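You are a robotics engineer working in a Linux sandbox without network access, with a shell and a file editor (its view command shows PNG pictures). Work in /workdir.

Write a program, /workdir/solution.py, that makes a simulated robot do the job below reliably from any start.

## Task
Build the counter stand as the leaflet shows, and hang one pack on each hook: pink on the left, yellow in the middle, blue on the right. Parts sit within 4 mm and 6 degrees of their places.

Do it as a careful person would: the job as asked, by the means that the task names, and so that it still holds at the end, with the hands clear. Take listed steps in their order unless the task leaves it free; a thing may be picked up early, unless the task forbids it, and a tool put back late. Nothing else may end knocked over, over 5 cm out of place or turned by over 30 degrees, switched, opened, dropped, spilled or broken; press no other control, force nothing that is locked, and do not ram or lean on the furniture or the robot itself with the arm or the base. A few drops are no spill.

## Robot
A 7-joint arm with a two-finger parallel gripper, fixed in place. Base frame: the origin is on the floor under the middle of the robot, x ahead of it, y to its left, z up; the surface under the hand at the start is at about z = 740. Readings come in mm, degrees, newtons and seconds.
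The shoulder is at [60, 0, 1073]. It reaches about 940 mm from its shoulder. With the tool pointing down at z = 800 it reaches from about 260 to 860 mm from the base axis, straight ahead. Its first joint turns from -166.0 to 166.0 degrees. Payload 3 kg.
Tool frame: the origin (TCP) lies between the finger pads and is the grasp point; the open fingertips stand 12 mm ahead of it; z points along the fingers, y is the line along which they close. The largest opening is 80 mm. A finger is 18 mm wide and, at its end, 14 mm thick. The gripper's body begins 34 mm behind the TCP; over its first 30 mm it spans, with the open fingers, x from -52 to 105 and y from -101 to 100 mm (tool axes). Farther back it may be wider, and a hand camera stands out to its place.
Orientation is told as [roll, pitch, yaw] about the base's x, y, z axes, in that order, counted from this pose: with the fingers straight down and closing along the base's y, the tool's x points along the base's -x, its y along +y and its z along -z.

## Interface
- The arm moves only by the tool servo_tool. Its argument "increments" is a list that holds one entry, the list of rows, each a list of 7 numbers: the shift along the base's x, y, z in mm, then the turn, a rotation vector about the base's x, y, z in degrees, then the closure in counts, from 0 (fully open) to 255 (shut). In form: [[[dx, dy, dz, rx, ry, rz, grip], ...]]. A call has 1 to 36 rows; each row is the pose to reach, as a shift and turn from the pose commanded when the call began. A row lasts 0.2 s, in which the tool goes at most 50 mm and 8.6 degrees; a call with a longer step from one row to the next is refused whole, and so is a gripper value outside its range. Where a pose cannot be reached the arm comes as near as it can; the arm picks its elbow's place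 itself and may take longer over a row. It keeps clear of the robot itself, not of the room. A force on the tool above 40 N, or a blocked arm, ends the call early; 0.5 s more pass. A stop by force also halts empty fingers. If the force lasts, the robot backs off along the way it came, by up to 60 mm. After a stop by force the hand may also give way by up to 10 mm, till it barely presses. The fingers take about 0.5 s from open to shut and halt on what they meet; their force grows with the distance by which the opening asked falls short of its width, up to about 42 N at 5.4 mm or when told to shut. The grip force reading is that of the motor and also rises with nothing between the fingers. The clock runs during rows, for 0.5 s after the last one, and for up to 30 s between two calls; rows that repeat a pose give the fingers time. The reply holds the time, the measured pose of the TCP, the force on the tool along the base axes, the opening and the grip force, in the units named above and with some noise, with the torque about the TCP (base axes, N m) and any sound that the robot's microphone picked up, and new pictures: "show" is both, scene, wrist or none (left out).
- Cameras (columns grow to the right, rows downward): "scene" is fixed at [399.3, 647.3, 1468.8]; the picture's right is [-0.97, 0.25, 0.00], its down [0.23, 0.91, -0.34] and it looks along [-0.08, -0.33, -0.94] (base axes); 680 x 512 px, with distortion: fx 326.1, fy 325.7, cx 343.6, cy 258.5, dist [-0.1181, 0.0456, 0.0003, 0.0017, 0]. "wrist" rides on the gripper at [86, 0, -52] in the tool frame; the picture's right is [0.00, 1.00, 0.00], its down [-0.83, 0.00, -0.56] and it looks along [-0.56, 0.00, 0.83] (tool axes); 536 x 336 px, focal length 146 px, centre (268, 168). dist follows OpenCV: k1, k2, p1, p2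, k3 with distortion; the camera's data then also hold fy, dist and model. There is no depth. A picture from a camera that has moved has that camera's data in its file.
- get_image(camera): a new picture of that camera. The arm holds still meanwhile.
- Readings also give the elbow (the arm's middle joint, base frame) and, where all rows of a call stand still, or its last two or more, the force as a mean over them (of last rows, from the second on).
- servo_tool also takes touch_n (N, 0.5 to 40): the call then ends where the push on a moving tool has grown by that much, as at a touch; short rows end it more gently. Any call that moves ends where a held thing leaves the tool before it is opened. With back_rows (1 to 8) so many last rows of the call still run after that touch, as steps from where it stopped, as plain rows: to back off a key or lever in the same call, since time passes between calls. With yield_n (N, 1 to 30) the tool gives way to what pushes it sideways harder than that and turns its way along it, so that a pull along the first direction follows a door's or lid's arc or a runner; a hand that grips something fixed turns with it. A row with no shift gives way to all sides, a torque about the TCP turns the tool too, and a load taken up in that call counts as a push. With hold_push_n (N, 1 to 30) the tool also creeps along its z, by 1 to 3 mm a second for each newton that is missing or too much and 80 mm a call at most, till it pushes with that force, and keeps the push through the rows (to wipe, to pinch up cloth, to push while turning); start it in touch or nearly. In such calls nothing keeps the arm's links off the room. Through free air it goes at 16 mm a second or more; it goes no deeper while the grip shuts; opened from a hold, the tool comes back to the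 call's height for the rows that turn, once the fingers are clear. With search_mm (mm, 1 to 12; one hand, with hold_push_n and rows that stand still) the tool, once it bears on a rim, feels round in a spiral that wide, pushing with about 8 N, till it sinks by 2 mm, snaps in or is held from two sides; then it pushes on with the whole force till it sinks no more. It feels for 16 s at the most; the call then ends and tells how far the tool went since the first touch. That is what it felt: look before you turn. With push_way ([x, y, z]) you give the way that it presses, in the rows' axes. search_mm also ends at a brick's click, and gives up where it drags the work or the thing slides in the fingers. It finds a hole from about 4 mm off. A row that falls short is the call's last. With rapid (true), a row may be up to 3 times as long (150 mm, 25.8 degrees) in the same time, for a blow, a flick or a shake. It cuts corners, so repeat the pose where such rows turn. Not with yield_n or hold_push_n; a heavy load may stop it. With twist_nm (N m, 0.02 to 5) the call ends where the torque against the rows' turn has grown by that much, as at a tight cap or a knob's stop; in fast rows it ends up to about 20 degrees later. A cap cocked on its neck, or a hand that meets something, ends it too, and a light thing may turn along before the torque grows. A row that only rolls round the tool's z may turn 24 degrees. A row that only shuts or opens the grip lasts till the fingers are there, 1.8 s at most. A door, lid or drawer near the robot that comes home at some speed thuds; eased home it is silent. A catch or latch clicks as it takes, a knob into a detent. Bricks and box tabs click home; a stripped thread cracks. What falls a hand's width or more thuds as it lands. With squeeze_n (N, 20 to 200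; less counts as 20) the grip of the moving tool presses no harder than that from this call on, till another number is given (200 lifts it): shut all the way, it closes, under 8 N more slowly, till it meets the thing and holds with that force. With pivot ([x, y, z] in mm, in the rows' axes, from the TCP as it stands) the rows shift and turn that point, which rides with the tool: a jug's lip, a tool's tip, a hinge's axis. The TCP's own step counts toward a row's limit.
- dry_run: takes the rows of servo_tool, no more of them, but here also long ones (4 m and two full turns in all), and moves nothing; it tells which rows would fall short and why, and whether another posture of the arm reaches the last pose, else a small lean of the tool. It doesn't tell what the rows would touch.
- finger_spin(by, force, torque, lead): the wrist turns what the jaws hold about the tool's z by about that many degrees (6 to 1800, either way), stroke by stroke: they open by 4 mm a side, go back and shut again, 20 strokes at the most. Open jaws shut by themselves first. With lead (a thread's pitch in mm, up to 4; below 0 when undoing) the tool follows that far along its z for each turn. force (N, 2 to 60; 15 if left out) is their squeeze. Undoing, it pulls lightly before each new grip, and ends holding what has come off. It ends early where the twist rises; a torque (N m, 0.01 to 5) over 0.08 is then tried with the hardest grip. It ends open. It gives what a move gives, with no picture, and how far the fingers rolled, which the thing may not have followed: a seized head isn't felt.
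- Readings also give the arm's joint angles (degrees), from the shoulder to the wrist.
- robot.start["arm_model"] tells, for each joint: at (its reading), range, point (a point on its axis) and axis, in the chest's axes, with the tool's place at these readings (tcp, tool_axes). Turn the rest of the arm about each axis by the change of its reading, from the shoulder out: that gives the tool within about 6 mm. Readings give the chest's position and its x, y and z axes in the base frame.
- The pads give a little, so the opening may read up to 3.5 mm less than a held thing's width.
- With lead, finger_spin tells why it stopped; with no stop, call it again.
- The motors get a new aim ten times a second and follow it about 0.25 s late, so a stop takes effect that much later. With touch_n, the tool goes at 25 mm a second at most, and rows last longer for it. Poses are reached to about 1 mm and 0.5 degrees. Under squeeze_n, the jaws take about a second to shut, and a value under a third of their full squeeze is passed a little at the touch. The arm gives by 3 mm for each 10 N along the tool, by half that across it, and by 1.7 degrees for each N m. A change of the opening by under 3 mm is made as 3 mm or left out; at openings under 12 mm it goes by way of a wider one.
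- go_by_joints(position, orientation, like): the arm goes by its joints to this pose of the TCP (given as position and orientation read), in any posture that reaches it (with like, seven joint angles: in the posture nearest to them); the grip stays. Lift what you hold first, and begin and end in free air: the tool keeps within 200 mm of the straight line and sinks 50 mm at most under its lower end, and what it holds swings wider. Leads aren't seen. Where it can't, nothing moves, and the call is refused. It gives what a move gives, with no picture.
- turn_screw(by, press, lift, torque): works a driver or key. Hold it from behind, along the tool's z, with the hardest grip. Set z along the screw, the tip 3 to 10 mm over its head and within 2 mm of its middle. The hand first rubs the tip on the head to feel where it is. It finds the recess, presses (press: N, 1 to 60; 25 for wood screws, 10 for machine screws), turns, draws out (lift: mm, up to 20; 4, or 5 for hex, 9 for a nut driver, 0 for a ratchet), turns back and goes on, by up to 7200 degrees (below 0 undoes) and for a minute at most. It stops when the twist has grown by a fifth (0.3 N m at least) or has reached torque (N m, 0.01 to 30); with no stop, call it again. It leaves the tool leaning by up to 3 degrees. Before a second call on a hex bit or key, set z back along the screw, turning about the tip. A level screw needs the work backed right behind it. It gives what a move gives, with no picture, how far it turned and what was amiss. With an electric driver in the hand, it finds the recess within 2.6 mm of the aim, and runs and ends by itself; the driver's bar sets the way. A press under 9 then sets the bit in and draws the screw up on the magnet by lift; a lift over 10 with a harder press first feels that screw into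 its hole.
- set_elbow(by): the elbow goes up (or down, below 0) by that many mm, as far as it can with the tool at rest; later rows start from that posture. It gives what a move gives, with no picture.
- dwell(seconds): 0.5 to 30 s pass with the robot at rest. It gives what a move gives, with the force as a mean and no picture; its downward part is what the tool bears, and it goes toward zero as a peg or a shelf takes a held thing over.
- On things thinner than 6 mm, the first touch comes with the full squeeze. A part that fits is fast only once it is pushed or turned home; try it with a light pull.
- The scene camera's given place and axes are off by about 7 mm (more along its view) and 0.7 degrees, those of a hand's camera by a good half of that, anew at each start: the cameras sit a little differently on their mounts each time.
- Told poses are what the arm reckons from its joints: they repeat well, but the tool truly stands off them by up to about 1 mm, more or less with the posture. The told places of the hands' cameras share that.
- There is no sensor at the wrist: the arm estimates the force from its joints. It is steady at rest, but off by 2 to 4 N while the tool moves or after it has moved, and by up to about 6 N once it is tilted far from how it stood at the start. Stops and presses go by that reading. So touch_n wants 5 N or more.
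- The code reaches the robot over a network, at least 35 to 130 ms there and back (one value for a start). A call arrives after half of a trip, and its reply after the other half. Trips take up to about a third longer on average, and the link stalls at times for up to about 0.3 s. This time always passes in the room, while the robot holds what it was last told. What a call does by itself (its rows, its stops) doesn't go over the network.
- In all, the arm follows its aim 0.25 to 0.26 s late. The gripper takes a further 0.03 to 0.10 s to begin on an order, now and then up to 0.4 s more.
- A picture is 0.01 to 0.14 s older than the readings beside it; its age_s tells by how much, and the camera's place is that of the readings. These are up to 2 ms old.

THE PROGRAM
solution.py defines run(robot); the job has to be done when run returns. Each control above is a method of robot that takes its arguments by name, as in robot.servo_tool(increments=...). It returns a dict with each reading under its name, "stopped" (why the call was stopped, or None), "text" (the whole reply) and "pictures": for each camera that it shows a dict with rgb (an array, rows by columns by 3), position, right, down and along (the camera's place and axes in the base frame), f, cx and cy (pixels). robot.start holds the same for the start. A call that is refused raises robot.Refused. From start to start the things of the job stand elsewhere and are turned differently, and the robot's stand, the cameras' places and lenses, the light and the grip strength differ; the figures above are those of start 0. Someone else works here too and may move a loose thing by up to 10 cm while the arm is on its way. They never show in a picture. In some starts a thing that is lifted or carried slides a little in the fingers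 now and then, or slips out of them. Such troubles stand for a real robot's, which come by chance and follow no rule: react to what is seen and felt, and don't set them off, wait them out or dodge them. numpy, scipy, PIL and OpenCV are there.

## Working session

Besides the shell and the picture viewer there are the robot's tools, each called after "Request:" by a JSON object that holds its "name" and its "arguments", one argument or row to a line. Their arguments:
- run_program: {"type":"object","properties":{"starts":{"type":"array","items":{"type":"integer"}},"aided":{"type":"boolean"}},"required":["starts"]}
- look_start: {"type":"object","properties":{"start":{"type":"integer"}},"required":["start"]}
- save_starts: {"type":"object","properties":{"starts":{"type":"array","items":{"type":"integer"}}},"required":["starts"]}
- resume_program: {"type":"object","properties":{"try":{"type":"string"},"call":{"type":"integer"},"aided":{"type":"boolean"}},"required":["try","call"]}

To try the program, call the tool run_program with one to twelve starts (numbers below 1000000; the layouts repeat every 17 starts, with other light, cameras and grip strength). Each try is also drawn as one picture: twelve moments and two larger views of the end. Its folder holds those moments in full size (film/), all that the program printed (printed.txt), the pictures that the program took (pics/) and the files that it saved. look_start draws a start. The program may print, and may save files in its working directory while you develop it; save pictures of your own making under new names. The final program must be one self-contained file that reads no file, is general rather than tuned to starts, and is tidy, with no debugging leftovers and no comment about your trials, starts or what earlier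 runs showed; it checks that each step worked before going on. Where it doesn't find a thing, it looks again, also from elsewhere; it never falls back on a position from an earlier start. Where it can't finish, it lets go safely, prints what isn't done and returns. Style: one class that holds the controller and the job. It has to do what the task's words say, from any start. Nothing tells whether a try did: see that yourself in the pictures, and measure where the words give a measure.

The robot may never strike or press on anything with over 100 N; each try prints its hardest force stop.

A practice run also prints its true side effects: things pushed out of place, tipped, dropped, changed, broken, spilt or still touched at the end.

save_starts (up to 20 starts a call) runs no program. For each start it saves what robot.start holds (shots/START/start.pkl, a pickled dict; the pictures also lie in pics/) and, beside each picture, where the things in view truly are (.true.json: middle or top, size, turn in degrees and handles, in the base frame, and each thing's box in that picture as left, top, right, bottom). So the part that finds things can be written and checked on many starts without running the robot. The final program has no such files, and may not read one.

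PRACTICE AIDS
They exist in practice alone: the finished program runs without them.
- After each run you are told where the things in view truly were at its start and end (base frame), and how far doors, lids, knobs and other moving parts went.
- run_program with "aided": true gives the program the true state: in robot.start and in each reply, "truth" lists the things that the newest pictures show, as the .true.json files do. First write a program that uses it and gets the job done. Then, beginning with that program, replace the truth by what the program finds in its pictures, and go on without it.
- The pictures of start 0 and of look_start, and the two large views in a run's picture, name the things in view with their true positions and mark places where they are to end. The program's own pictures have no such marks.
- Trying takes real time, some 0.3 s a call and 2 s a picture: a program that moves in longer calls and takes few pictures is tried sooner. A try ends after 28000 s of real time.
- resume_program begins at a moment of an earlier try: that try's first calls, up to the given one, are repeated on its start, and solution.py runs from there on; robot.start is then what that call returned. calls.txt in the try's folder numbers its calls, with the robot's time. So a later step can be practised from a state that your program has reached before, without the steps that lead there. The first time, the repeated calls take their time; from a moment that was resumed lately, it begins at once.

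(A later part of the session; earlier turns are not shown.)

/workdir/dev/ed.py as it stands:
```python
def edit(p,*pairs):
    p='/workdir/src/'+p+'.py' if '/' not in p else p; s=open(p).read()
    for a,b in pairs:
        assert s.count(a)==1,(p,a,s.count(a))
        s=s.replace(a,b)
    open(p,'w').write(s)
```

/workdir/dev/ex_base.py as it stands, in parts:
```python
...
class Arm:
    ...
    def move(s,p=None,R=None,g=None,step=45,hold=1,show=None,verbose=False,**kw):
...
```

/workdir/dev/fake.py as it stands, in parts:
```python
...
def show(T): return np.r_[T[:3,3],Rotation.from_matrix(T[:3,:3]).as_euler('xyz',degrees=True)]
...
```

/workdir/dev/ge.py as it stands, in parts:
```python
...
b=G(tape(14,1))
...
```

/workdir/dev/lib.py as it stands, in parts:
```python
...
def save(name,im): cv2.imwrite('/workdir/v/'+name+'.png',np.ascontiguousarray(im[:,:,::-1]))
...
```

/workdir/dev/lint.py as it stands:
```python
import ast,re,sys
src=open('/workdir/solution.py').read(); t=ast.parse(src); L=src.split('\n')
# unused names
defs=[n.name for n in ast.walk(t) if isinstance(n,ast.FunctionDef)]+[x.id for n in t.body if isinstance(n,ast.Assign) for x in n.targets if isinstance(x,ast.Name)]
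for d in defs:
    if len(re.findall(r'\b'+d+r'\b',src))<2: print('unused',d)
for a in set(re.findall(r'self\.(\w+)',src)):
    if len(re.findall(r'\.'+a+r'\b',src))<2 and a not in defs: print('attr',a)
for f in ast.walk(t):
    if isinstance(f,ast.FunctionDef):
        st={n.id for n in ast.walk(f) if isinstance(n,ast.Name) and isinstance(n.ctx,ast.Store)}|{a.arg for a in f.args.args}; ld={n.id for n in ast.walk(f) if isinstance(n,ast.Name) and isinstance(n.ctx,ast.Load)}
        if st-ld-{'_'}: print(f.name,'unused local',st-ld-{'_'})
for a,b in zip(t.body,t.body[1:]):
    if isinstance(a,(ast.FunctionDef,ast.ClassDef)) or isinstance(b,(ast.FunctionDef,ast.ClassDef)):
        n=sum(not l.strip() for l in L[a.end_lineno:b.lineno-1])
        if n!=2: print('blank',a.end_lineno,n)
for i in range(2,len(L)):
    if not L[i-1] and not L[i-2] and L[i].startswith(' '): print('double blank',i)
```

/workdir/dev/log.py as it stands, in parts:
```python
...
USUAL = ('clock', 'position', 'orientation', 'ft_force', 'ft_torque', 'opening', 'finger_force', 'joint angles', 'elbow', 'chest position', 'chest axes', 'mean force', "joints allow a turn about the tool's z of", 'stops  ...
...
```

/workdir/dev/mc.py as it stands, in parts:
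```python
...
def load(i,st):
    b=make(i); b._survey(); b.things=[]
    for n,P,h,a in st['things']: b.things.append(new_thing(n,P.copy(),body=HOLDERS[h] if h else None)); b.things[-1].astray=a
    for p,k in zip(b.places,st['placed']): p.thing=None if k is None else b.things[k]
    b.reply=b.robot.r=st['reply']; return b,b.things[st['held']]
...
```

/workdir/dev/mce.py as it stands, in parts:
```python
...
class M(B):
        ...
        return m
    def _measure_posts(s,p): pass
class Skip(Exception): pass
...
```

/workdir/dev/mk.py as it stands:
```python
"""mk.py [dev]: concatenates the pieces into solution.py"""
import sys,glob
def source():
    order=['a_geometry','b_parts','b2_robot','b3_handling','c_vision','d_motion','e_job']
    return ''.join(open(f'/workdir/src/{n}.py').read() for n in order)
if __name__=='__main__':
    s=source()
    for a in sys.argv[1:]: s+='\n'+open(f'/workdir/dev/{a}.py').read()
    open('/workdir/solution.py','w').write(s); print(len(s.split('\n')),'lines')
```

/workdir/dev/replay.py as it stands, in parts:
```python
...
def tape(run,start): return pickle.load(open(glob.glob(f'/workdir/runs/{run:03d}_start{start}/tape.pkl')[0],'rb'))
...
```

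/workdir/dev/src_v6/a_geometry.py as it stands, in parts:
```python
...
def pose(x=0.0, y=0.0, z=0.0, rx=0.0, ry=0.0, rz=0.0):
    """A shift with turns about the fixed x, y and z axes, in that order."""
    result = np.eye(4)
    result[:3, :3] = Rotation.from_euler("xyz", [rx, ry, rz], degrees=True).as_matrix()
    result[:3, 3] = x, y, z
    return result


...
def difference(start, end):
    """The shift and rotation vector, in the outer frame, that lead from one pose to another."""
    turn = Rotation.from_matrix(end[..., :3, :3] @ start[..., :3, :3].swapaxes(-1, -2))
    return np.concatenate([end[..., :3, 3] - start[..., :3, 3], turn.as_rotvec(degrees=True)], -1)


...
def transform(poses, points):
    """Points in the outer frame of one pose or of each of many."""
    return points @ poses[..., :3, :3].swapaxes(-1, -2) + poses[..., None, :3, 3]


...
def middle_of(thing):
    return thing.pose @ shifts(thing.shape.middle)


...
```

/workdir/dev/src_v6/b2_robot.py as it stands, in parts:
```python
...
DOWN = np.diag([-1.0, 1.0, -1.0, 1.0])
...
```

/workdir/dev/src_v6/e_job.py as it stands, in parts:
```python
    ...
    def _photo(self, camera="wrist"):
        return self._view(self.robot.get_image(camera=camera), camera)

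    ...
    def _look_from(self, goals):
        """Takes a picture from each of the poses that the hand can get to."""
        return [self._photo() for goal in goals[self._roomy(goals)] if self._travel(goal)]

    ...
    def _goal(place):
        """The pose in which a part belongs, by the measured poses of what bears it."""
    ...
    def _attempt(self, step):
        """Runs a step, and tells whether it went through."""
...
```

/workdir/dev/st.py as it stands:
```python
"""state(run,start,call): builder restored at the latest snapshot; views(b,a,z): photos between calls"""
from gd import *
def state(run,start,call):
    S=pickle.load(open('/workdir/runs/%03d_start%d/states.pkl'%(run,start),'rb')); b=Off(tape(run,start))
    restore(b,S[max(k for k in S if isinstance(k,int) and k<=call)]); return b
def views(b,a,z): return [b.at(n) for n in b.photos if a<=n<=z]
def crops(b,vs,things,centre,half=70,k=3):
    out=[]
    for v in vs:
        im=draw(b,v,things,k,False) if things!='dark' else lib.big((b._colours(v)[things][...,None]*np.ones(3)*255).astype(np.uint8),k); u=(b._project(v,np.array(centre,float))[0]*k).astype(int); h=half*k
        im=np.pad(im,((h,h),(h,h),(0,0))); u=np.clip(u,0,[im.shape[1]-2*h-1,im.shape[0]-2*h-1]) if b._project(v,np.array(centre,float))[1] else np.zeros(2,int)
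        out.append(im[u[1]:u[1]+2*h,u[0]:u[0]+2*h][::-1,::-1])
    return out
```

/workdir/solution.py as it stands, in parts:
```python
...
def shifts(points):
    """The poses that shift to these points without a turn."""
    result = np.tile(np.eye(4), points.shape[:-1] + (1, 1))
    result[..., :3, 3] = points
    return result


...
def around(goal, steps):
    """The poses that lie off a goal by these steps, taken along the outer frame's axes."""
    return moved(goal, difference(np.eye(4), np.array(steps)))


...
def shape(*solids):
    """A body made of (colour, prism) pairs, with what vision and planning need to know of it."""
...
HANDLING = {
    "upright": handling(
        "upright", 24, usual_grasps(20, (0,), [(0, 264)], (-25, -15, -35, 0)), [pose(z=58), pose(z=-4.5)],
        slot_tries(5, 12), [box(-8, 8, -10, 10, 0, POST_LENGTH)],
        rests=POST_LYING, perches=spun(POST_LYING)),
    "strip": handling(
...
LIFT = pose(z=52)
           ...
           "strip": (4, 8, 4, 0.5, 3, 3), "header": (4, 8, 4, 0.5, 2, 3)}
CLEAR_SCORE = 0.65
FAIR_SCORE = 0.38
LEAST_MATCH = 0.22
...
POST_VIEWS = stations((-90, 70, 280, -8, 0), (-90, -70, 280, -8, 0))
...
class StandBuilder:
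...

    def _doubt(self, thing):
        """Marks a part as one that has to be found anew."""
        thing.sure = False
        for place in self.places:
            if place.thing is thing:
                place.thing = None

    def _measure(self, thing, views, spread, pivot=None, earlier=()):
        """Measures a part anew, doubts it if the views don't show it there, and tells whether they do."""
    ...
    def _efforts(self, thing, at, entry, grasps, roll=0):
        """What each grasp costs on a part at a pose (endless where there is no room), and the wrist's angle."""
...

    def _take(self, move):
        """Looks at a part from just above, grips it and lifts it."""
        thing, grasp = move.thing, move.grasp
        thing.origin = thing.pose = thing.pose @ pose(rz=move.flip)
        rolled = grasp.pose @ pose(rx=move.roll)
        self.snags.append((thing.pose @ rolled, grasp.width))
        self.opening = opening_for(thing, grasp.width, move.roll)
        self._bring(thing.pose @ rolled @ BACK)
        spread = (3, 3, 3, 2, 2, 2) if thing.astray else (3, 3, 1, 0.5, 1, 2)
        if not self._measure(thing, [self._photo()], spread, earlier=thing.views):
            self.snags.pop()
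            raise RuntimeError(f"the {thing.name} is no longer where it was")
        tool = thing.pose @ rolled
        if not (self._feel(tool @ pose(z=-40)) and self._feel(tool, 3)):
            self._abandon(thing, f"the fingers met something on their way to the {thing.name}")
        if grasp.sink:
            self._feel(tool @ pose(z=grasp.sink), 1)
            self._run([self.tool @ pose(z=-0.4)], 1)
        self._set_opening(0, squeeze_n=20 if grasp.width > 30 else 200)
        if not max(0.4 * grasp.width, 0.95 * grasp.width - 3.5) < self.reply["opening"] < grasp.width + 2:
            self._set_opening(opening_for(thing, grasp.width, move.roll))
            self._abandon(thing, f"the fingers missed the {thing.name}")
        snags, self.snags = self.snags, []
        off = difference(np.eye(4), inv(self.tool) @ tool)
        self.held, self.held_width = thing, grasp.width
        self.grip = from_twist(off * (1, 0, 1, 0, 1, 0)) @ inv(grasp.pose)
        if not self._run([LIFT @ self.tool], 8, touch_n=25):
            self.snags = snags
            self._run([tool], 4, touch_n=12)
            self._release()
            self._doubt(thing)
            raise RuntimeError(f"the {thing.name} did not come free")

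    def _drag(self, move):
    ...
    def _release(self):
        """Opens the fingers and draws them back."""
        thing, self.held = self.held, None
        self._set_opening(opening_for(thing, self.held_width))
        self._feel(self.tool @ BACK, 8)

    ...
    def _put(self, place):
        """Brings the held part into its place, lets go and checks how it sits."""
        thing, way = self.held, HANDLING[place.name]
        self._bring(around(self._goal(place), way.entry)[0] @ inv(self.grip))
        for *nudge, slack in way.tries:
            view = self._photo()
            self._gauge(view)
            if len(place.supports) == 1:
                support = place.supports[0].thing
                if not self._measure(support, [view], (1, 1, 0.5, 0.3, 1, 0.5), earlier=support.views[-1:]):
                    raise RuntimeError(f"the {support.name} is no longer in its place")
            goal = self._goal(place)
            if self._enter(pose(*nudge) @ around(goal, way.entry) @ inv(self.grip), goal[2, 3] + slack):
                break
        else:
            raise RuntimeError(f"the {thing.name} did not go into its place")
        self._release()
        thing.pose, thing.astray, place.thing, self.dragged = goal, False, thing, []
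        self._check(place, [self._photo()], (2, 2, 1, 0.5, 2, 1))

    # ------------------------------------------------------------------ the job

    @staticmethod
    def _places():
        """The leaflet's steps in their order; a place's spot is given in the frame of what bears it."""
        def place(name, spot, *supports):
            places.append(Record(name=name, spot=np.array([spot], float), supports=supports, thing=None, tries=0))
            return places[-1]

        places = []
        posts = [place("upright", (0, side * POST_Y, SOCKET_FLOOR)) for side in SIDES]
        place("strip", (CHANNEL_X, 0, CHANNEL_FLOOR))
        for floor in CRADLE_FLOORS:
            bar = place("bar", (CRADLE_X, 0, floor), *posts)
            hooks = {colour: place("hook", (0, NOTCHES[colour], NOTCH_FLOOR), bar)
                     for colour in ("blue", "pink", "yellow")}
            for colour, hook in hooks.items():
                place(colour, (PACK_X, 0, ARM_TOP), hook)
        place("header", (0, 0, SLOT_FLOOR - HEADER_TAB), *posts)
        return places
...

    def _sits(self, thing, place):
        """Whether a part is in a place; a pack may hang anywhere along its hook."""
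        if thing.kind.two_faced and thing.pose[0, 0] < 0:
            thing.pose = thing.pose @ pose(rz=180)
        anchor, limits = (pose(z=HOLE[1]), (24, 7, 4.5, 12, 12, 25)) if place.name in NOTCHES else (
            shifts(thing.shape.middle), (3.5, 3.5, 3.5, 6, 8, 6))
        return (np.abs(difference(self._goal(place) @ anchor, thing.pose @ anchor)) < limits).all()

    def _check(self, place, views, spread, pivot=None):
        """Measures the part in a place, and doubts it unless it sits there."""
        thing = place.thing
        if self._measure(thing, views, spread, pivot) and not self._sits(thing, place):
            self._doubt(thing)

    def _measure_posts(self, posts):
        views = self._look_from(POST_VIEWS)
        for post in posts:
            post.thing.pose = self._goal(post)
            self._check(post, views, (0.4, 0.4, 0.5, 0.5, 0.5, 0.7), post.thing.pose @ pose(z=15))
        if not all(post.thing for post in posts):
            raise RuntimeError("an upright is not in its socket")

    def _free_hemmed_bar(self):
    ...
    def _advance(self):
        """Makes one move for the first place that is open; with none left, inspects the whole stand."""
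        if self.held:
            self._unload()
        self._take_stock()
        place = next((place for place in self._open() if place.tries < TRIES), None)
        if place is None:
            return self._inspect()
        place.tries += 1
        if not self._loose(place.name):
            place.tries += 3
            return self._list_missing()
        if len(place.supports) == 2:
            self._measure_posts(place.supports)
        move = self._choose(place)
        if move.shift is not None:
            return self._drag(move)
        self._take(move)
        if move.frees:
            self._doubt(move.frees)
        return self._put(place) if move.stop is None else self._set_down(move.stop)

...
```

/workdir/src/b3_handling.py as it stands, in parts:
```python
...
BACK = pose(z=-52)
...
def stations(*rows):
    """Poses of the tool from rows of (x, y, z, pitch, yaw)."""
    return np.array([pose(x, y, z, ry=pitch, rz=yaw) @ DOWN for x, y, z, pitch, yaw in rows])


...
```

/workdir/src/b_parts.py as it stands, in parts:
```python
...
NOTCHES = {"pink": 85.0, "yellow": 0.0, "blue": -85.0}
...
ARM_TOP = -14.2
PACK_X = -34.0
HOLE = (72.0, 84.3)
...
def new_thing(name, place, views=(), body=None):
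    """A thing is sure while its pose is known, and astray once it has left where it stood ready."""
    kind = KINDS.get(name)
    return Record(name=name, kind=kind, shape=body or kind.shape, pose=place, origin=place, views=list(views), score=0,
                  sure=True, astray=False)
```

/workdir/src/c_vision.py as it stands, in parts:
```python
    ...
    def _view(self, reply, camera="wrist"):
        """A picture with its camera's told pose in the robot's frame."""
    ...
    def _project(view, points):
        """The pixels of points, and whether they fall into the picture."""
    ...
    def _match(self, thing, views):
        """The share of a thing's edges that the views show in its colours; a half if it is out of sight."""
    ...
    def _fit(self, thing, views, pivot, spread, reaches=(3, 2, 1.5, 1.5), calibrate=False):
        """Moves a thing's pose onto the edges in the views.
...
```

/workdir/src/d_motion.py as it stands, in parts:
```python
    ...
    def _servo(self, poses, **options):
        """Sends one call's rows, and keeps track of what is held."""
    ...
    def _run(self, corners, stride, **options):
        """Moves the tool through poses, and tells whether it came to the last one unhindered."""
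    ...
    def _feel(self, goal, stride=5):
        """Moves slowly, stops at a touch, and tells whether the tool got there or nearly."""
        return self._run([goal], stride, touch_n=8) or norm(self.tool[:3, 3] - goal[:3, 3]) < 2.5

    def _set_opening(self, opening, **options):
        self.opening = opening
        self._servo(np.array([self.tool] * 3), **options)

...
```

```bash
cd /workdir/dev; cat > x3.py <<'E'
RUN, CALL = '025_start204', 98
def tilts(b):
    b._photo(); print([(t['name'][-4:], t['centre'][2], t['tilt']) for t in b.robot.truth if t['centre'][2] > 850])
def play(b):
    b.opening = 0; tilts(b)
    for n in (15, 30):
        b._servo(np.array([b.tool] * 15), hold_push_n=n, push_way=[0, 0, -1]); print(show(b.tool @ DOWN), b.reply['ft_force'], [l for l in b.reply['text'].split('\n') if l.split(':')[0] not in USUAL])
    tilts(b); b._run([pose(z=6) @ b.tool], 2); b._set_opening(31); tilts(b); b._feel(b.tool @ BACK, 8); tilts(b)
    b._look_from(stations((20, 400, 260, -30, 0), (20, 220, 260, -30, 0), (40, 310, 330, -30, 0)))
    for k, (n, _, r) in enumerate([e for e in b.robot.tape if e[0] == 'get_image'][-3:]): pass
E
python3 mk.py log resume x3
```

```text
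2081 lines
```

Request:
{"name": "resume_program", "arguments": {
  "try": "025_start204",
  "call": 98,
  "aided": true
}}

```text
start 204: the program ran to its end; ended at 241 s after 13 calls; force stops 0; side effects: none; picture: runs/027_start204/film.png
truly, at the start (base frame, mm): stand upright middle [707.0, 282.0, 890.0], turned -45.0 degrees; stand upright middle [764.0, 226.0, 890.0], turned -45.0 degrees; notched bar middle [270.0, 531.0, 759.0], turned 45.0 degrees; display hook middle [622.0, 233.0, 781.0], turned -45.0 degrees; hair clip pack middle [581.0, 58.0, 794.0], turned -45.0 degrees; display hook middle [650.0, 204.0, 781.0], turned -45.0 degrees; hair band pack middle [638.0, 1.0, 794.0], turned -45.0 degrees; display hook middle [678.0, 176.0, 781.0], turned -45.0 degrees; hair pin pack middle [525.0, 114.0, 794.0], turned -45.0 degrees; notched bar middle [234.0, 566.0, 759.0], turned 45.0 degrees; display hook middle [707.0, 148.0, 781.0], turned -45.0 degrees; hair clip pack middle [679.0, 42.0, 794.0], turned -45.0 degrees; display hook middle [735.0, 119.0, 781.0], turned -45.0 degrees; hair band pack middle [566.0, 155.0, 794.0], turned -45.0 degrees; display hook middle [763.0, 91.0, 781.0], turned -45.0 degrees; hair pin pack middle [622.0, 99.0, 794.0], turned -45.0 degrees
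truly, at the end (base frame, mm): stand upright middle [385.0, 512.0, 896.0], turned -45.0 degrees; stand upright middle [583.0, 314.0, 896.0], turned -45.0 degrees; notched bar middle [481.0, 409.0, 858.0], turned -45.0 degrees; display hook middle [622.0, 233.0, 781.0], turned -45.0 degrees; hair clip pack middle [581.0, 58.0, 794.0], turned -45.0 degrees; display hook middle [650.0, 204.0, 781.0], turned -45.0 degrees; hair band pack middle [638.0, 1.0, 794.0], turned -45.0 degrees; display hook middle [521.0, 330.0, 864.0], turned -45.0 degrees; hair pin pack middle [525.0, 114.0, 794.0], turned -45.0 degrees; notched bar middle [234.0, 566.0, 759.0], turned 45.0 degrees; display hook middle [707.0, 148.0, 781.0], turned -45.0 degrees; hair clip pack middle [679.0, 42.0, 794.0], turned -45.0 degrees; display hook middle [735.0, 119.0, 781.0], turned -45.0 degrees; hair band pack middle [566.0, 155.0, 794.0], turned -45.0 degrees; display hook middle [763.0, 91.0, 781.0], turned -45.0 degrees; hair pin pack middle [622.0, 99.0, 794.0], turned -45.0 degrees
[('ight', 896.0, 0), ('ight', 896.0, 0), (' bar', 858.0, 0), ('hook', 865.0, 0)]
[-11.5 -86.4 137.4   0.2 -18.9 -90.1] [-2.0, -3.4, 15.0] []
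[-11.3 -86.1 137.2   0.4 -18.9 -90.2] [-4.8, -6.4, 29.1] []
[('ight', 896.0, 0), ('ight', 896.0, 0), (' bar', 858.0, 0), ('hook', 865.0, 0)]
[('ight', 896.0, 0), ('ight', 896.0, 0), (' bar', 858.0, 0), ('hook', 864.0, 3)]
[('ight', 896.0, 0), ('ight', 896.0, 0), (' bar', 858.0, 0), ('hook', 864.0, 3)]
real 15 cpu 2 calls 14
```

```bash
cd /workdir/dev; ./py <<'E'
import pickle,cv2,numpy as np,lib
from st import *
b=state(25,204,98); lf=[t for t in b.things if t.name=='leaflet'][0]
T=pickle.load(open('/workdir/runs/027_start204/tape.pkl','rb'))
print([(n) for n,k,r in T])
out=[]; last=None
for n,k,r in T:
    if 'position' in r: last=r
    if n=='get_image':
        p=dict(r['pictures']['wrist']); p['rgb']=cv2.imdecode(np.frombuffer(p['rgb'],np.uint8),1); b.reply=last
        v=b._view({'pictures':{'wrist':p}})
        u,w=np.meshgrid(np.linspace(215,-215,1075),np.linspace(298,0,745))
        P=transform(lf.pose,np.stack([0*u-1,u,w],-1).reshape(-1,3)); px,seen=b._project(v,P)
        im=cv2.remap(v.rgb,px.reshape(745,1075,2).astype(np.float32),None,cv2.INTER_CUBIC); out.append(im)
lib.save('a',out[-1]); lib.save('b',out[-2]); print(len(out))
E
```

```text
['start', 'get_image', 'servo_tool', 'servo_tool', 'get_image', 'servo_tool', 'servo_tool', 'get_image', 'servo_tool', 'get_image', 'servo_tool', 'get_image', 'servo_tool', 'get_image']
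6
```

View /workdir/v/a.png

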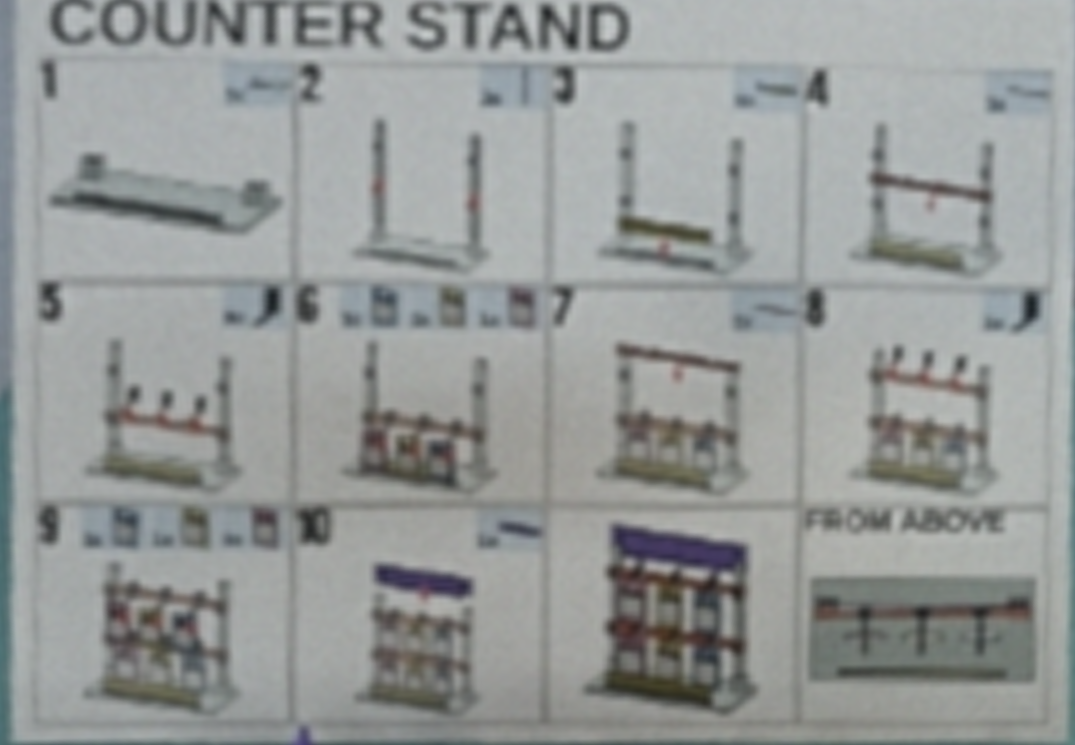

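```bash
cd /workdir/dev; cat > pk.py <<'E'
import sys; from st import *
import glob,re
def cases(run,start):
    L=open('/workdir/runs/%03d_start%d/log.txt'%(run,start)).read().split('\n')
    for i,l in enumerate(L):
        if re.match('PUT (pink|blue|yellow)',l):
            goal=np.array(re.search(r'\[(.*)\]',l)[1].split(),float); ph=None; sup=None; first=None
            for m in L[i+1:]:
                if first is None and m.startswith('  #'): first=int(m.split()[0][1:])
                if 'photo' in m: ph=int(m.split()[0][1:])
                if m.startswith('    fit hook'): sup=np.array(re.search(r'\[([^\]]*)\]',m)[1].split(),float)
                if m.startswith('    fit '+l.split()[1]): yield l.split()[1],first,ph,sup; break
                if m.startswith(('MISHAP','TAKE')): break
R=[]
for a in sys.argv[1:]:
    run,start=map(int,a.split(':'))
    for name,first,ph,sup in cases(run,start):
        b=state(run,start,first); v=b.at(ph)
        hook=min((t for t in b.things if t.name=='hook'),key=lambda t:norm(t.pose[:3,3]-sup[:3])); hook.pose=pose(*sup)
        goal=pose(*transform(hook.pose,np.array([(PACK_X,0,ARM_TOP)]))[0])@pose(z=-HOLE[1]); out=[]
        for spread in [(2,2,1,.5,2,1),(3,2,1,1,2,4)]:
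            t=new_thing(name,goal); b._fit(t,[v],middle_of(t),spread,(5,3,2,1.5,1.5)); A=pose(z=HOLE[1])
            out.append(np.r_[difference(goal@A,t.pose@A),b._match(t,[v])*10])
        R.append(out)
        if abs(out[1][[0,1,5]]).max()>3 or out[1][6]<3: print(a,name,ph,*out)
R=np.array(R); print(len(R)); print(R.mean(0)); print(R.std(0))
E
OMP_NUM_THREADS=1 python3 pk.py 25:204 25:211 25:213 25:215 25:216 25:217 25:218 25:220 22:0 22:3 22:10 20:2 20:15 20:16 20:9
```

```text
25:204 yellow 178 [ 0.2  0.6 -0.2 -0.1 -1.2  0.4  2.7] [ 0.2  0.7 -0.2 -0.2 -1.3  0.4  2.6]
25:204 yellow 296 [-0.6  0.6 -0.3 -0.1  0.6 -0.5  4.5] [ 0.7  0.7 -0.1 -0.2  0.7  1.6  2.8]
25:213 blue 156 [-1.1  0.7 -0.1 -0.  -3.1  1.4  2. ] [-2.6 -1.4 -0.2  0.1 -3.   5.4  3.4]
25:213 yellow 329 [-0.5 -0.7 -0.1  0.  -1.5  0.8  3.6] [ 1.1 -0.6 -0.1  0.1 -1.5 -2.2  2.5]
25:216 yellow 395 [ 0.4  0.6 -0.4 -0.1  0.8  1.   4.4] [ 0.2  0.3 -0.3 -0.  -0.6  3.5  4.1]
22:10 yellow 287 [-0.8  0.  -0.2  0.  -1.6  1.6  2.9] [-0.8  0.  -0.2  0.1 -1.6  1.9  2.8]
20:15 yellow 246 [-0.3 -0.  -0.1 -0.  -1.4 -0.2  3.1] [-1.2 -0.1 -0.1 -0.  -1.3 -2.2  2.7]
20:9 yellow 226 [ 0.2 -0.3 -0.   0.  -1.8  0.3  1.5] [ 0.2 -0.3 -0.   0.1 -1.8  0.3  1.5]
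20:9 pink 792 [-1.5 -0.6 -0.2  0.   0.1 -0.1  2.6] [-1.6 -0.8 -0.  -0.   0.3 -0.4  2.2]
20:9 yellow 808 [ 0.5  0.2 -0.1 -0.  -1.4  0.   2.1] [ 0.5  0.3 -0.1 -0.1 -1.4  0.   2.2]
87
[[-0.1  0.1 -0.2 -0.  -1.2  0.1  6.4]
 [-0.1  0.1 -0.1 -0.  -1.2  0.2  6.4]]
[[0.6 0.5 0.1 0.1 0.8 0.7 2.3]
 [0.7 0.6 0.1 0.2 0.7 1.2 2.3]]
```

```bash
cd /workdir/dev; cat > pk2.py <<'E'
import sys; from st import *
import re
R=[]
for a in sys.argv[1:]:
    run,start=map(int,a.split(':')); L=open('/workdir/runs/%03d_start%d/log.txt'%(run,start)).read().split('\n'); ph=[]; n=0
    for i,l in enumerate(L):
        if 'photo' in l: ph.append(int(l.split()[0][1:]))
        if l.startswith('    fit upright') and L[i+1].startswith('    fit upright') and not L[i+2].startswith('    fit strip'):
            b=state(run,start,ph[-1]+1); vs=[b.at(k) for k in ph[-2:]]
            row=[p for p in b.places if p.name in NOTCHES and p.thing][-3:]
            for p in row:
                t=p.thing; goal=b._goal(p); A=pose(z=HOLE[1]); t.pose=goal
                b._fit(t,vs,middle_of(t),(8,3,1,3,3,5),(5,3,2,1.5,1.5))
                o=np.r_[difference(goal@A,t.pose@A),b._match(t,vs)*10]; R.append(o)
                if abs(o[[0,1,5]]).max()>2.5 or o[6]<4: print(a,p.name,ph[-1],round(goal[2,3]),o)
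R=np.array(R); print(len(R)); print(R.mean(0)); print(R.std(0),R[:,6].min())
E
OMP_NUM_THREADS=1 python3 pk2.py 25:204 25:211 25:213 25:215 25:216 25:217 25:218 25:220 22:0 22:3 22:10 20:2 20:15 20:16 20:9 20:0 20:5 19:1 19:2 19:7 19:15 19:16
```

```text
25:213 blue 212 23 [-1.2 -4.7 -0.4  1.1 -0.9 10.1  7. ]
20:9 pink 831 145 [ 0.  -2.3 -0.8 -0.1  0.9  1.7  2.8]
20:0 blue 668 23 [-2.7 -0.7 -1.4  0.3 -1.3  0.1  8.7]
20:0 yellow 668 22 [ 0.   4.4 -0.3 -0.1 -1.3  0.3  6.5]
20:0 yellow 986 22 [-1.1  4.1 -0.1 -0.2 -1.2  0.   6.8]
20:5 pink 514 24 [-3.8  0.6 -1.1 -0.8 -0.8  1.1  8. ]
19:2 pink 266 24 [ 0.6  2.7 -0.6 -1.7 -0.2  0.9  8.1]
19:15 pink 1611 24 [-2.8 -0.7 -0.5 -0.  -1.6  0.   9.1]
144
[-0.5 -0.  -0.8  0.  -0.8  0.3  8.2]
[1.  0.9 0.4 0.4 0.9 1.  1.2] 2.764832416201026
```

```bash
cd /workdir/dev; ./py <<'E'
from ed import edit
edit('e_job',
('''    def _doubt(self, thing):
''','''    def _filled(self):
        """The places that hold a part, as do those that bear them."""
        return [place for place in self.places if all(each.thing for each in (place, *place.supports))]

    def _doubt(self, thing):
'''),
('''    def _take(self, move):
        """Looks at a part from just above, grips it and lifts it."""
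''','''    def _grasp(self, move):
        """Looks at a part from just above, and grips it."""
'''),
('''        snags, self.snags = self.snags, []
        off = difference''','''        off = difference'''),
('''        if not self._run([LIFT @ self.tool], 8, touch_n=25):
            self.snags = snags
            self._run([tool], 4, touch_n=12)
            self._release()
            self._doubt(thing)
            raise RuntimeError(f"the {thing.name} did not come free")
''','''
    def _take(self, move):
        """Grips a part and lifts it."""
        self._grasp(move)
        tool, snags, self.snags = self.tool, self.snags, []
        if not self._run([LIFT @ tool], 8, touch_n=25):
            self.snags = snags
            self._run([tool], 4, touch_n=12)
            self._release()
            self._doubt(move.thing)
            raise RuntimeError(f"the {move.thing.name} did not come free")
'''),
('''            raise RuntimeError(f"the {thing.name} did not go into its place")
        self._release()
        thing.pose, thing.astray, place.thing, self.dragged = goal, False, thing, []
        self._check(place, [self._photo()], (2, 2, 1, 0.5, 2, 1))
''','''            raise RuntimeError(f"the {thing.name} did not go into its place")
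        self._leave(place)

    def _leave(self, place):
        """Lets go of the held part in a place, and checks how it sits."""
        thing = self.held
        self._release()
        thing.pose, thing.astray, place.thing, self.dragged = self._goal(place), False, thing, []
        self._check(place, [self._photo()], (2, 2, 1, 0.5, 2, 1))

    def _straighten(self, place):
        """Takes a pack that hangs askew by its tab, and hangs it anew."""
        thing, goal, grasps = place.thing, self._goal(place), HANDLING[place.name].usual
        steps = HANDLING[place.name].entry[-2:]
        costs = grasps.cost + sum(self._efforts(thing, at, steps[:1], grasps)[0] for at in (thing.pose, goal))
        place.touch_ups += 1
        if costs.min() < np.inf:
            place.thing = None
            self._grasp(Record(thing=thing, grasp=grasps[costs.argmin()], roll=0, flip=0))
            self.snags = []
            for step in around(goal, steps):
                self._feel(step @ inv(self.grip), 2)
            self._leave(place)
'''),
('''        """Brings the held part into its place, lets go and checks how it sits."""''','''        """Brings the held part into its place, with small shifts where it does not go in at once."""'''),
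('''            places.append(Record(name=name, spot=np.array([spot], float), supports=supports, thing=None, tries=0))
''','''            places.append(Record(name=name, spot=np.array([spot], float), supports=supports, thing=None, tries=0,
                                 touch_ups=0))
'''),
('''    def _sits(self, thing, place):
        """Whether a part is in a place; a pack may hang anywhere along its hook."""
        if thing.kind.two_faced and thing.pose[0, 0] < 0:
            thing.pose = thing.pose @ pose(rz=180)
        anchor, limits = (pose(z=HOLE[1]), (24, 7, 4.5, 12, 12, 25)) if place.name in NOTCHES else (
            shifts(thing.shape.middle), (3.5, 3.5, 3.5, 6, 8, 6))
        return (np.abs(difference(self._goal(place) @ anchor, thing.pose @ anchor)) < limits).all()
''','''    def _sits(self, thing, place, limits=None):
        """Whether a part is in a place; a pack is judged by its hole."""
        if thing.kind.two_faced and thing.pose[0, 0] < 0:
            thing.pose = thing.pose @ pose(rz=180)
        anchor, usual = (pose(z=HOLE[1]), HANGING) if place.name in NOTCHES else (shifts(thing.shape.middle), SEATED)
        return (np.abs(difference(self._goal(place) @ anchor, thing.pose @ anchor)) < (limits or usual)).all()
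'''),
('''    def _measure_posts(self, posts):
        views = self._look_from(POST_VIEWS)
        for post in posts:
            post.thing.pose = self._goal(post)
            self._check(post, views, (0.4, 0.4, 0.5, 0.5, 0.5, 0.7), post.thing.pose @ pose(z=15))
        if not all(post.thing for post in posts):
            raise RuntimeError("an upright is not in its socket")
''','''    def _review(self, posts):
        """Measures the uprights and the last row of packs before more goes over them; gives the packs that are askew."""
        views = self._look_from(POST_VIEWS)
        packs = [place for place in self._filled() if place.name in NOTCHES][-3:]
        for post in posts:
            post.thing.pose = self._goal(post)
            self._check(post, views, (0.4, 0.4, 0.5, 0.5, 0.5, 0.7), post.thing.pose @ pose(z=15))
        for pack in packs:
            self._check(pack, views, PACK_SPREAD)
        if not all(place.thing for place in (*posts, *packs)):
            raise RuntimeError("an upright or a pack is not in its place")
        return [pack for pack in packs if pack.touch_ups < 2 and not self._sits(pack.thing, pack, SQUARE)]
'''),
('''        if len(place.supports) == 2:
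            self._measure_posts(place.supports)
''','''        if len(place.supports) == 2 and (askew := self._review(place.supports)):
            return self._straighten(askew[0])
'''),
('''        for place in self.places:
            if place.thing and all(support.thing for support in place.supports):
                spread = (8, 3, 1, 3, 3, 5) if place.name in NOTCHES else (1, 2, 1, 0.5, 1, 0.5)
                self._check(place, views, spread)
''','''        for place in self._filled():
            if all(support.thing for support in place.supports):
                self._check(place, views, PACK_SPREAD if place.name in NOTCHES else (1, 2, 1, 0.5, 1, 0.5))
'''))
edit('b3_handling',('''CLEAR_SCORE = 0.65
''','''PACK_SPREAD = (8, 3, 1, 3, 3, 5)

# How far off a part may be and count as seated, a pack as hanging on its hook, and as hanging square.
SEATED = (3.5, 3.5, 3.5, 6, 8, 6)
HANGING = (24, 7, 4.5, 12, 12, 25)
SQUARE = (3, 3, 4.5, 4, 12, 4)

CLEAR_SCORE = 0.65
'''))
edit('/workdir/dev/mce.py',('def _measure_posts(s,p): pass','def _review(s,p): return []'))
E
grep -n '_measure_posts' *.py ../src/*.py; python3 mk.py; python3 lint.py;  awk 'length>120{print FILENAME": "FNR": "length}' ../solution.py; grep -n 'photo' ../runs/025_start213/log.txt | sed -n '/#21[0-4]/p'
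python3 - <<'E'
import pickle
print([k for k in pickle.load(open('/workdir/runs/025_start213/states.pkl','rb'))])
E
```

```text
1992 lines
unused run
unused __init__
../solution.py: 1913: 121
293:  #210 photo
295:  #212 photo
[26, 39, 52, 71, 89, 106, 124, 140, 157, 176, 191, 213, 233, 248, 264, 281, 297, 314, 334]
```

```bash
cd /workdir/dev; ./py <<'E'
from ed import edit
edit('e_job',
('''        return [place for place in self.places if all(each.thing for each in (place, *place.supports))]''','''        return (place for place in self.places if all(each.thing for each in (place, *place.supports)))'''),
('''            if all(support.thing for support in place.supports):
                self._check(place, views, PACK_SPREAD''','''            self._check(place, views, PACK_SPREAD'''),
('''"""Measures the uprights and the last row of packs before more goes over them; gives the packs that are askew."""''','''"""Measures the uprights and the last row of packs, and gives those packs that hang askew."""'''))
E
cat > x3.py <<'E'
RUN, CALL = '025_start213', 212
SQUARE = (3, 1.2, 4.5, 4, 12, 1.5)
def tilts(b):
    print([(t['name'][5:8], ((t['centre'] - b.frame[:3, 3]) @ b.frame[:3, :3]).round().tolist(), t['yaw'], t['tilt']) for t in b.robot.truth if t['centre'][2] > 800 and 'pack' in t['name']])
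def play(b):
    for _ in range(6):
        b._attempt(b._advance); tilts(b)
        if b.places[10].thing: break
E
python3 mk.py log resume x3
```

```text
2116 lines
```

Request:
{"name": "resume_program", "arguments": {
  "try": "025_start213",
  "call": 212,
  "aided": true
}}

```text
start 213: the program ran to its end; ended at 533 s after 32 calls; force stops 0; side effects: none; picture: runs/028_start213/film.png
truly, at the start (base frame, mm): stand upright middle [778.0, 353.0, 890.0], turned -45.0 degrees; stand upright middle [834.0, 297.0, 890.0], turned -45.0 degrees; notched bar middle [333.0, 549.0, 751.0], turned 43.0 degrees; display hook middle [692.0, 303.0, 781.0], turned -45.0 degrees; hair clip pack middle [652.0, 129.0, 794.0], turned -45.0 degrees; display hook middle [721.0, 275.0, 781.0], turned -45.0 degrees; hair band pack middle [709.0, 72.0, 794.0], turned -45.0 degrees; display hook middle [749.0, 247.0, 781.0], turned -45.0 degrees; hair pin pack middle [595.0, 185.0, 794.0], turned -45.0 degrees; notched bar middle [122.0, 777.0, 751.0], turned -131.0 degrees; display hook middle [777.0, 218.0, 781.0], turned -45.0 degrees; hair clip pack middle [750.0, 113.0, 794.0], turned -45.0 degrees; display hook middle [806.0, 190.0, 781.0], turned -45.0 degrees; hair band pack middle [636.0, 226.0, 794.0], turned -45.0 degrees; display hook middle [834.0, 162.0, 781.0], turned -45.0 degrees; hair pin pack middle [693.0, 170.0, 794.0], turned -45.0 degrees
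truly, at the end (base frame, mm): stand upright middle [455.0, 582.0, 896.0], turned -45.0 degrees; stand upright middle [653.0, 384.0, 896.0], turned -45.0 degrees; notched bar middle [549.0, 479.0, 858.0], turned -45.0 degrees; display hook middle [469.0, 520.0, 862.0], turned -45.0 degrees; display hook middle [590.0, 400.0, 862.0], turned -45.0 degrees; notched bar middle [549.0, 478.0, 980.0], turned 135.0 degrees; display hook middle [529.0, 460.0, 862.0], turned -45.0 degrees; hair clip pack middle [466.0, 518.0, 808.0], turned -45.0 degrees; hair band pack middle [526.0, 457.0, 808.0], turned -45.0 degrees; hair pin pack middle [590.0, 394.0, 808.0], turned -35.0 degrees; price strip middle [490.0, 418.0, 772.0], turned -45.0 degrees; header sign middle [248.0, 695.0, 782.0], turned 41.0 degrees; stand base middle [535.0, 464.0, 764.0], turned -45.0 degrees
[('cli', [-45.0, 87.0, 67.0], -45.0, 1), ('ban', [-46.0, 1.0, 67.0], -45.0, 2), ('pin', [-45.0, -89.0, 67.0], -35.0, 2)]
[('cli', [-45.0, 87.0, 67.0], -45.0, 1), ('ban', [-46.0, 1.0, 67.0], -45.0, 2), ('pin', [-45.0, -89.0, 67.0], -35.0, 2)]
[('cli', [-45.0, 87.0, 67.0], -45.0, 1), ('ban', [-46.0, 1.0, 67.0], -45.0, 1), ('pin', [-45.0, -89.0, 67.0], -35.0, 2)]
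real 35 cpu 5 calls 33
```

```bash
cd /workdir/dev; sed 's/  */ /g' ../runs/028_start213/log.txt | cut -c1-150 | head -75
```

```text
 #1 477s move [-89.8 70.2 280.3 0. -7.8 0.2] F [2.0, 0.9, 1.2] op 13.0 q3 12 q4 115 q6 47
 #2 photo
 #3 478s move [-90.4 -70. 280.4 0.1 -8.3 0.2] F [0.1, 1.0, 0.7] op 13.0 q3 8 q4 116 q6 46
 #4 photo
 fit upright 0.73 [ 0.1 140.1 14.1 0. -0.9 -0.1] moved [ 0.1 0.1 -0.2 0. -0.9 -0.1] | truth-est [ 0.5 -0.3 -1. ] tilt 1
 fit upright 0.76 [ 0.2 -139.9 13.7 0. -0.7 0.1] moved [ 0.2 0.1 -0.6 0. -0.7 0.1] | truth-est [-0.3 -0.3 -0.7] tilt 1
 fit blue 0.70 [-44.6 -88.3 21.2 0.8 -1.2 10.5] moved [ 0.5 -1. -0.3 -0.4 -0.3 1. ] | truth-est [0. 0.4 0.6] tilt 2
 fit pink 0.79 [-45.9 85.8 22.4 -1. -0.3 -0.4] moved [-2.2 -1.3 -0.4 -0.9 1.4 -0.5] | truth-est [ 0.8 0.1 -0.7] tilt 1
 fit yellow 0.57 [-45.6 1.9 21.8 0.3 -1.3 0.4] moved [-1.7 0.6 -0.4 0.3 0.4 0.4] | truth-est [ 0.5 -0.5 -0.1] tilt 2
 #5 480s move [-90. 70.2 280.2 0. -8.3 -0. ] F [0.8, 0.8, 2.3] op 13.0 q3 13 q4 116 q6 46
 #6 photo
 #7 482s move [-90.3 -70.4 279.9 -0.1 -7.8 -0. ] F [-1.0, 1.0, 1.5] op 13.0 q3 8 q4 115 q6 47
 #8 photo
 fit upright 0.71 [ 0.2 140.1 13.9 0. -0.8 0.1] moved [ 0.2 0.1 -0.4 0. -0.8 0.1] | truth-est [ 0.3 -0.4 -0.8] tilt 1
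 fit upright 0.76 [ 0.2 -140. 13.7 0. -0.7 0.1] moved [ 0.2 -0. -0.6 0. -0.7 0.1] | truth-est [-0.2 -0.2 -0.7] tilt 1
 fit blue 0.71 [-44.6 -88. 20.8 1.3 -1.1 10.4] moved [-0. 0.3 -0.3 0.5 0.2 -0. ] | truth-est [-0.1 0.5 0.9] tilt 2
 fit pink 0.74 [-45.3 85.8 21.7 -1. -0.6 -0.4] moved [ 0.6 0. -0.7 -0. -0.3 0.1] | truth-est [0.5 0.1 0. ] tilt 1
 fit yellow 0.61 [-45.3 1.6 21.2 0.1 -1.1 -0. ] moved [ 0.3 -0.3 -0.6 -0.2 0.2 -0.4] | truth-est [ 0. -0.4 0.5] tilt 2
 #9 484s move [-89.2 70.8 280.3 -0.2 -7.8 -0. ] F [-1.1, 1.3, 1.6] op 13.0 q3 13 q4 115 q6 47
 #10 photo
 #11 486s move [-90.8 -70.7 280.5 0.2 -8.1 -0.1] F [0.5, 1.3, 0.9] op 13.0 q3 9 q4 115 q6 46
 #12 photo
 fit upright 0.71 [ 0.2 140.1 13.8 0. -0.8 0. ] moved [ 0.2 0.1 -0.5 0. -0.8 0. ] | truth-est [ 0.2 -0.3 -0.8] tilt 1
 fit upright 0.78 [ 0.2 -140. 13.8 0. -0.7 0.1] moved [ 0.2 -0. -0.5 0. -0.7 0.1] | truth-est [-0.1 -0.2 -0.8] tilt 1
 fit blue 0.73 [-44.3 -88.6 20.8 0.9 -1.3 10.3] moved [ 0.3 -0.7 -0. -0.4 -0.3 -0.1] | truth-est [-0.2 0.8 0.9] tilt 2
 fit pink 0.77 [-46.4 85.1 21.3 -1.5 0.5 0.2] moved [-1.1 -0.7 -0.4 -0.5 1.1 0.6] | truth-est [0.7 0.4 0.5] tilt 1
 fit yellow 0.57 [-45.6 1.7 20.5 0.2 -0.7 0.3] moved [-0.3 0.1 -0.7 0.1 0.4 0.3] | truth-est [ 0.1 -0.4 1.2] tilt 2
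TAKE bar [-106.5 513.3 -1.4 -0.3 0.1 -86.1] tool [-128.3 511.8 23.3 -0.1 -0.3 -176.1] w 8.0 roll 0 cost 2.5 
 #13 495s move [-127.2 511.7 134.1 -2.3 -1. 137.6] F [-0.1, 0.7, 1.5] op 24.0 q3 38 q4 70 q6 61
 #14 497s move [-128.4 512.4 74.5 -0. -0.2 -176.3] F [0.1, 0.9, 1.0] op 24.0 q3 41 q4 65 q6 63
 #15 499s set_elbow [-128.4 512.2 75.3 -0.1 -0.2 -176.3] F [0.3, 0.9, 1.4] op 24.0 q3 17 q4 67 q6 57 out of reach, approached as far as the arm can: r
 #16 photo
 fit bar 0.81 [-105.2 513.2 -1.3 0.1 -0. 93.7] moved [ 1.3 -0.1 0.1 -0.1 -0.2 -0.1] | truth-est [ 0. -0.1 0.5] tilt 0
 #17 500s feel [-127.1 511.2 62.7 -0. -0.2 -176.4] F [0.1, -1.2, 1.6] op 24.0 q3 17 q4 66 q6 56
 #18 504s feel [-126.9 511.9 22.7 -0. -0.1 -176.4] F [-1.1, 0.8, 0.3] op 24.0 q3 16 q4 63 q6 54
 #19 505s move [-126.9 511.9 22.7 -0. -0.1 -176.4] F [-1.2, 0.8, 0.3] op 7.6 q3 16 q4 63 q6 54
 #20 508s feel [-126.5 512.1 74.6 -0. -0.2 -176.4] F [-0.8, 0.6, 0.9] op 7.6 q3 17 q4 66 q6 57
PUT bar [-15. -0.1 227.1 0. 0. 0. ]
 #21 518s move [-157.4 24.8 173.1 -0.3 0.1 90.4] F [-0.1, 0.5, -0.5] op 7.6 q3 -7 q4 129 q6 39
 #22 520s move [-39.7 24.9 278.9 0.2 -0. 90.1] F [0.7, 0.0, 0.9] op 7.6 q3 -8 q4 96 q6 62
 #23 photo
 gauge bar 0.73 slide [ 0. -0.1 0.5] [-0. 0.3 -0. ] | truth-est [-0.7 -0.4 0.6] tilt 0 
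 #24 521s feel [-39.8 24.8 281.4 0.2 -0. 90. ] F [-0.3, 0.0, 1.9] op 7.6 q3 -8 q4 96 q6 62
 #25 523s feel [-18.5 24.6 274. -0.4 -0.4 88.7] F [1.1, 1.0, 0.9] op 7.6 q3 -7 q4 91 q6 63
 #26 524s feel [-18.8 20.3 275. 0.1 -0.2 88.6] F [-0.1, 0.3, 2.1] op 7.6 q3 -7 q4 91 q6 64
 #27 525s feel [-14.3 20.1 273.9 0.1 -0.2 89.7] F [-1.6, 1.1, 1.6] op 7.6 q3 -7 q4 90 q6 64
 #28 526s feel [-15.2 22.2 271.3 0.1 -0.2 90.2] F [-1.3, 0.3, 1.8] op 7.6 q3 -7 q4 90 q6 64
 #29 528s feel [-14.5 21.7 251.8 -0.5 -0.4 90.1] F [-1.0, 0.3, 8.3] op 7.6 q3 -7 q4 92 q6 60
 #30 530s move [-14.5 21.5 251.8 -0.5 -0.4 90.1] F [-0.7, 0.3, 2.3] op 24.6 q3 -7 q4 92 q6 60
 #31 533s feel [-15.4 21.5 299.9 -0.2 -0.2 90.1] F [-0.7, 0.9, 1.6] op 24.6 q3 -6 q4 88 q6 67
 #32 photo
 fit bar 0.85 [-14.9 -0.1 227. 0.2 -0.6 0.1] moved [ 0.1 0. -0.1 0.2 -0.6 0. ] | truth-est [ 0. -0.2 1.2] tilt 1
real 35 cpu 5
```

```bash
cd /workdir/dev; ./py <<'E'
from ed import edit
edit('e_job',
('''        """Takes a pack that hangs askew by its tab, and hangs it anew."""
        thing, goal, grasps = place.thing, self._goal(place), HANDLING[place.name].usual
        steps = HANDLING[place.name].entry[-2:]
        costs = grasps.cost + sum(self._efforts(thing, at, steps[:1], grasps)[0] for at in (thing.pose, goal))
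        place.touch_ups += 1
        if costs.min() < np.inf:
            place.thing = None
            self._grasp(Record(thing=thing, grasp=grasps[costs.argmin()], roll=0, flip=0))
            self.snags = []
            for step in around(goal, steps):
''','''        """Pinches a pack that hangs askew with the hand held square, and hangs it anew."""
        thing, goal, way = place.thing, self._goal(place), HANDLING[place.name]
        steps, grasps, tools = way.entry[-2:], way.usual.copy(), goal @ way.usual.pose
        tools[:, :3, 3] = (thing.pose @ grasps.pose)[:, :3, 3]
        grasps.pose = inv(thing.pose) @ tools
        costs = self._efforts(thing, thing.pose, steps[:1], grasps)[0] + grasps.cost
        costs += self._efforts(thing, goal, steps[:1], way.usual)[0]
        place.touch_ups += 1
        if costs.min() < np.inf:
            place.thing = None
            self._grasp(Record(thing=thing, grasp=grasps[costs.argmin()], roll=0, flip=0))
            self.snags, self.grip = [], inv(way.usual[costs.argmin()].pose)
            for step in around(goal, steps):
'''))
E
./py <<'E'
from st import *
b=state(25,213,213); 
for p in b.places[7:10]+b.places[6:7]:
  if p.name in NOTCHES:
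    for d in [pose(),pose(rz=10),pose(rz=-10),pose(x=4),pose(x=-10),pose(y=4),pose(y=-4),pose(x=3,rz=15),pose(x=3,rz=-15)]:
        thing,goal,way=p.thing,b._goal(p),HANDLING[p.name]; thing.pose=goal@d
        steps, grasps, tools = way.entry[-2:], way.usual.copy(), goal @ way.usual.pose
        tools[:, :3, 3] = (thing.pose @ grasps.pose)[:, :3, 3]
        grasps.pose = inv(thing.pose) @ tools
        c=b._efforts(thing, thing.pose, steps[:1], grasps)[0]+ grasps.cost+b._efforts(thing, goal, steps[:1], way.usual)[0]
        print(p.name,difference(np.eye(4),d)[[0,1,5]],c.reshape(2,-1).min(1),end=' | ')
    print(); thing.pose=goal
E
python3 mk.py log resume x3
```

```text
blue [0. 0. 0.] [16.4  inf] | blue [ 0.  0. 10.] [17.1  inf] | blue [  0.   0. -10.] [inf inf] | blue [4. 0. 0.] [inf inf] | blue [-10.   0.   0.] [12.9  inf] | blue [0. 4. 0.] [15.7  inf] | blue [ 0. -4.  0.] [25.1  inf] | blue [ 3.  0. 15.] [17.9  inf] | blue [  3.   0. -15.] [inf inf] | 
pink [0. 0. 0.] [inf 17.] | pink [ 0.  0. 10.] [inf inf] | pink [  0.   0. -10.] [ inf 17.6] | pink [4. 0. 0.] [inf inf] | pink [-10.   0.   0.] [inf 16.] | pink [0. 4. 0.] [ inf 29.7] | pink [ 0. -4.  0.] [ inf 16.9] | pink [ 3.  0. 15.] [inf inf] | pink [  3.   0. -15.] [ inf 18.5] | 
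yellow [0. 0. 0.] [19.7 19.8] | yellow [ 0.  0. 10.] [18.6 24. ] | yellow [  0.   0. -10.] [24.  19.6] | yellow [4. 0. 0.] [24.9 24.9] | yellow [-10.   0.   0.] [17.7 18. ] | yellow [0. 4. 0.] [19.7  inf] | yellow [ 0. -4.  0.] [27.7 19.8] | yellow [ 3.  0. 15.] [19.7  inf] | yellow [  3.   0. -15.] [ inf 20.5] | 
2119 lines
```

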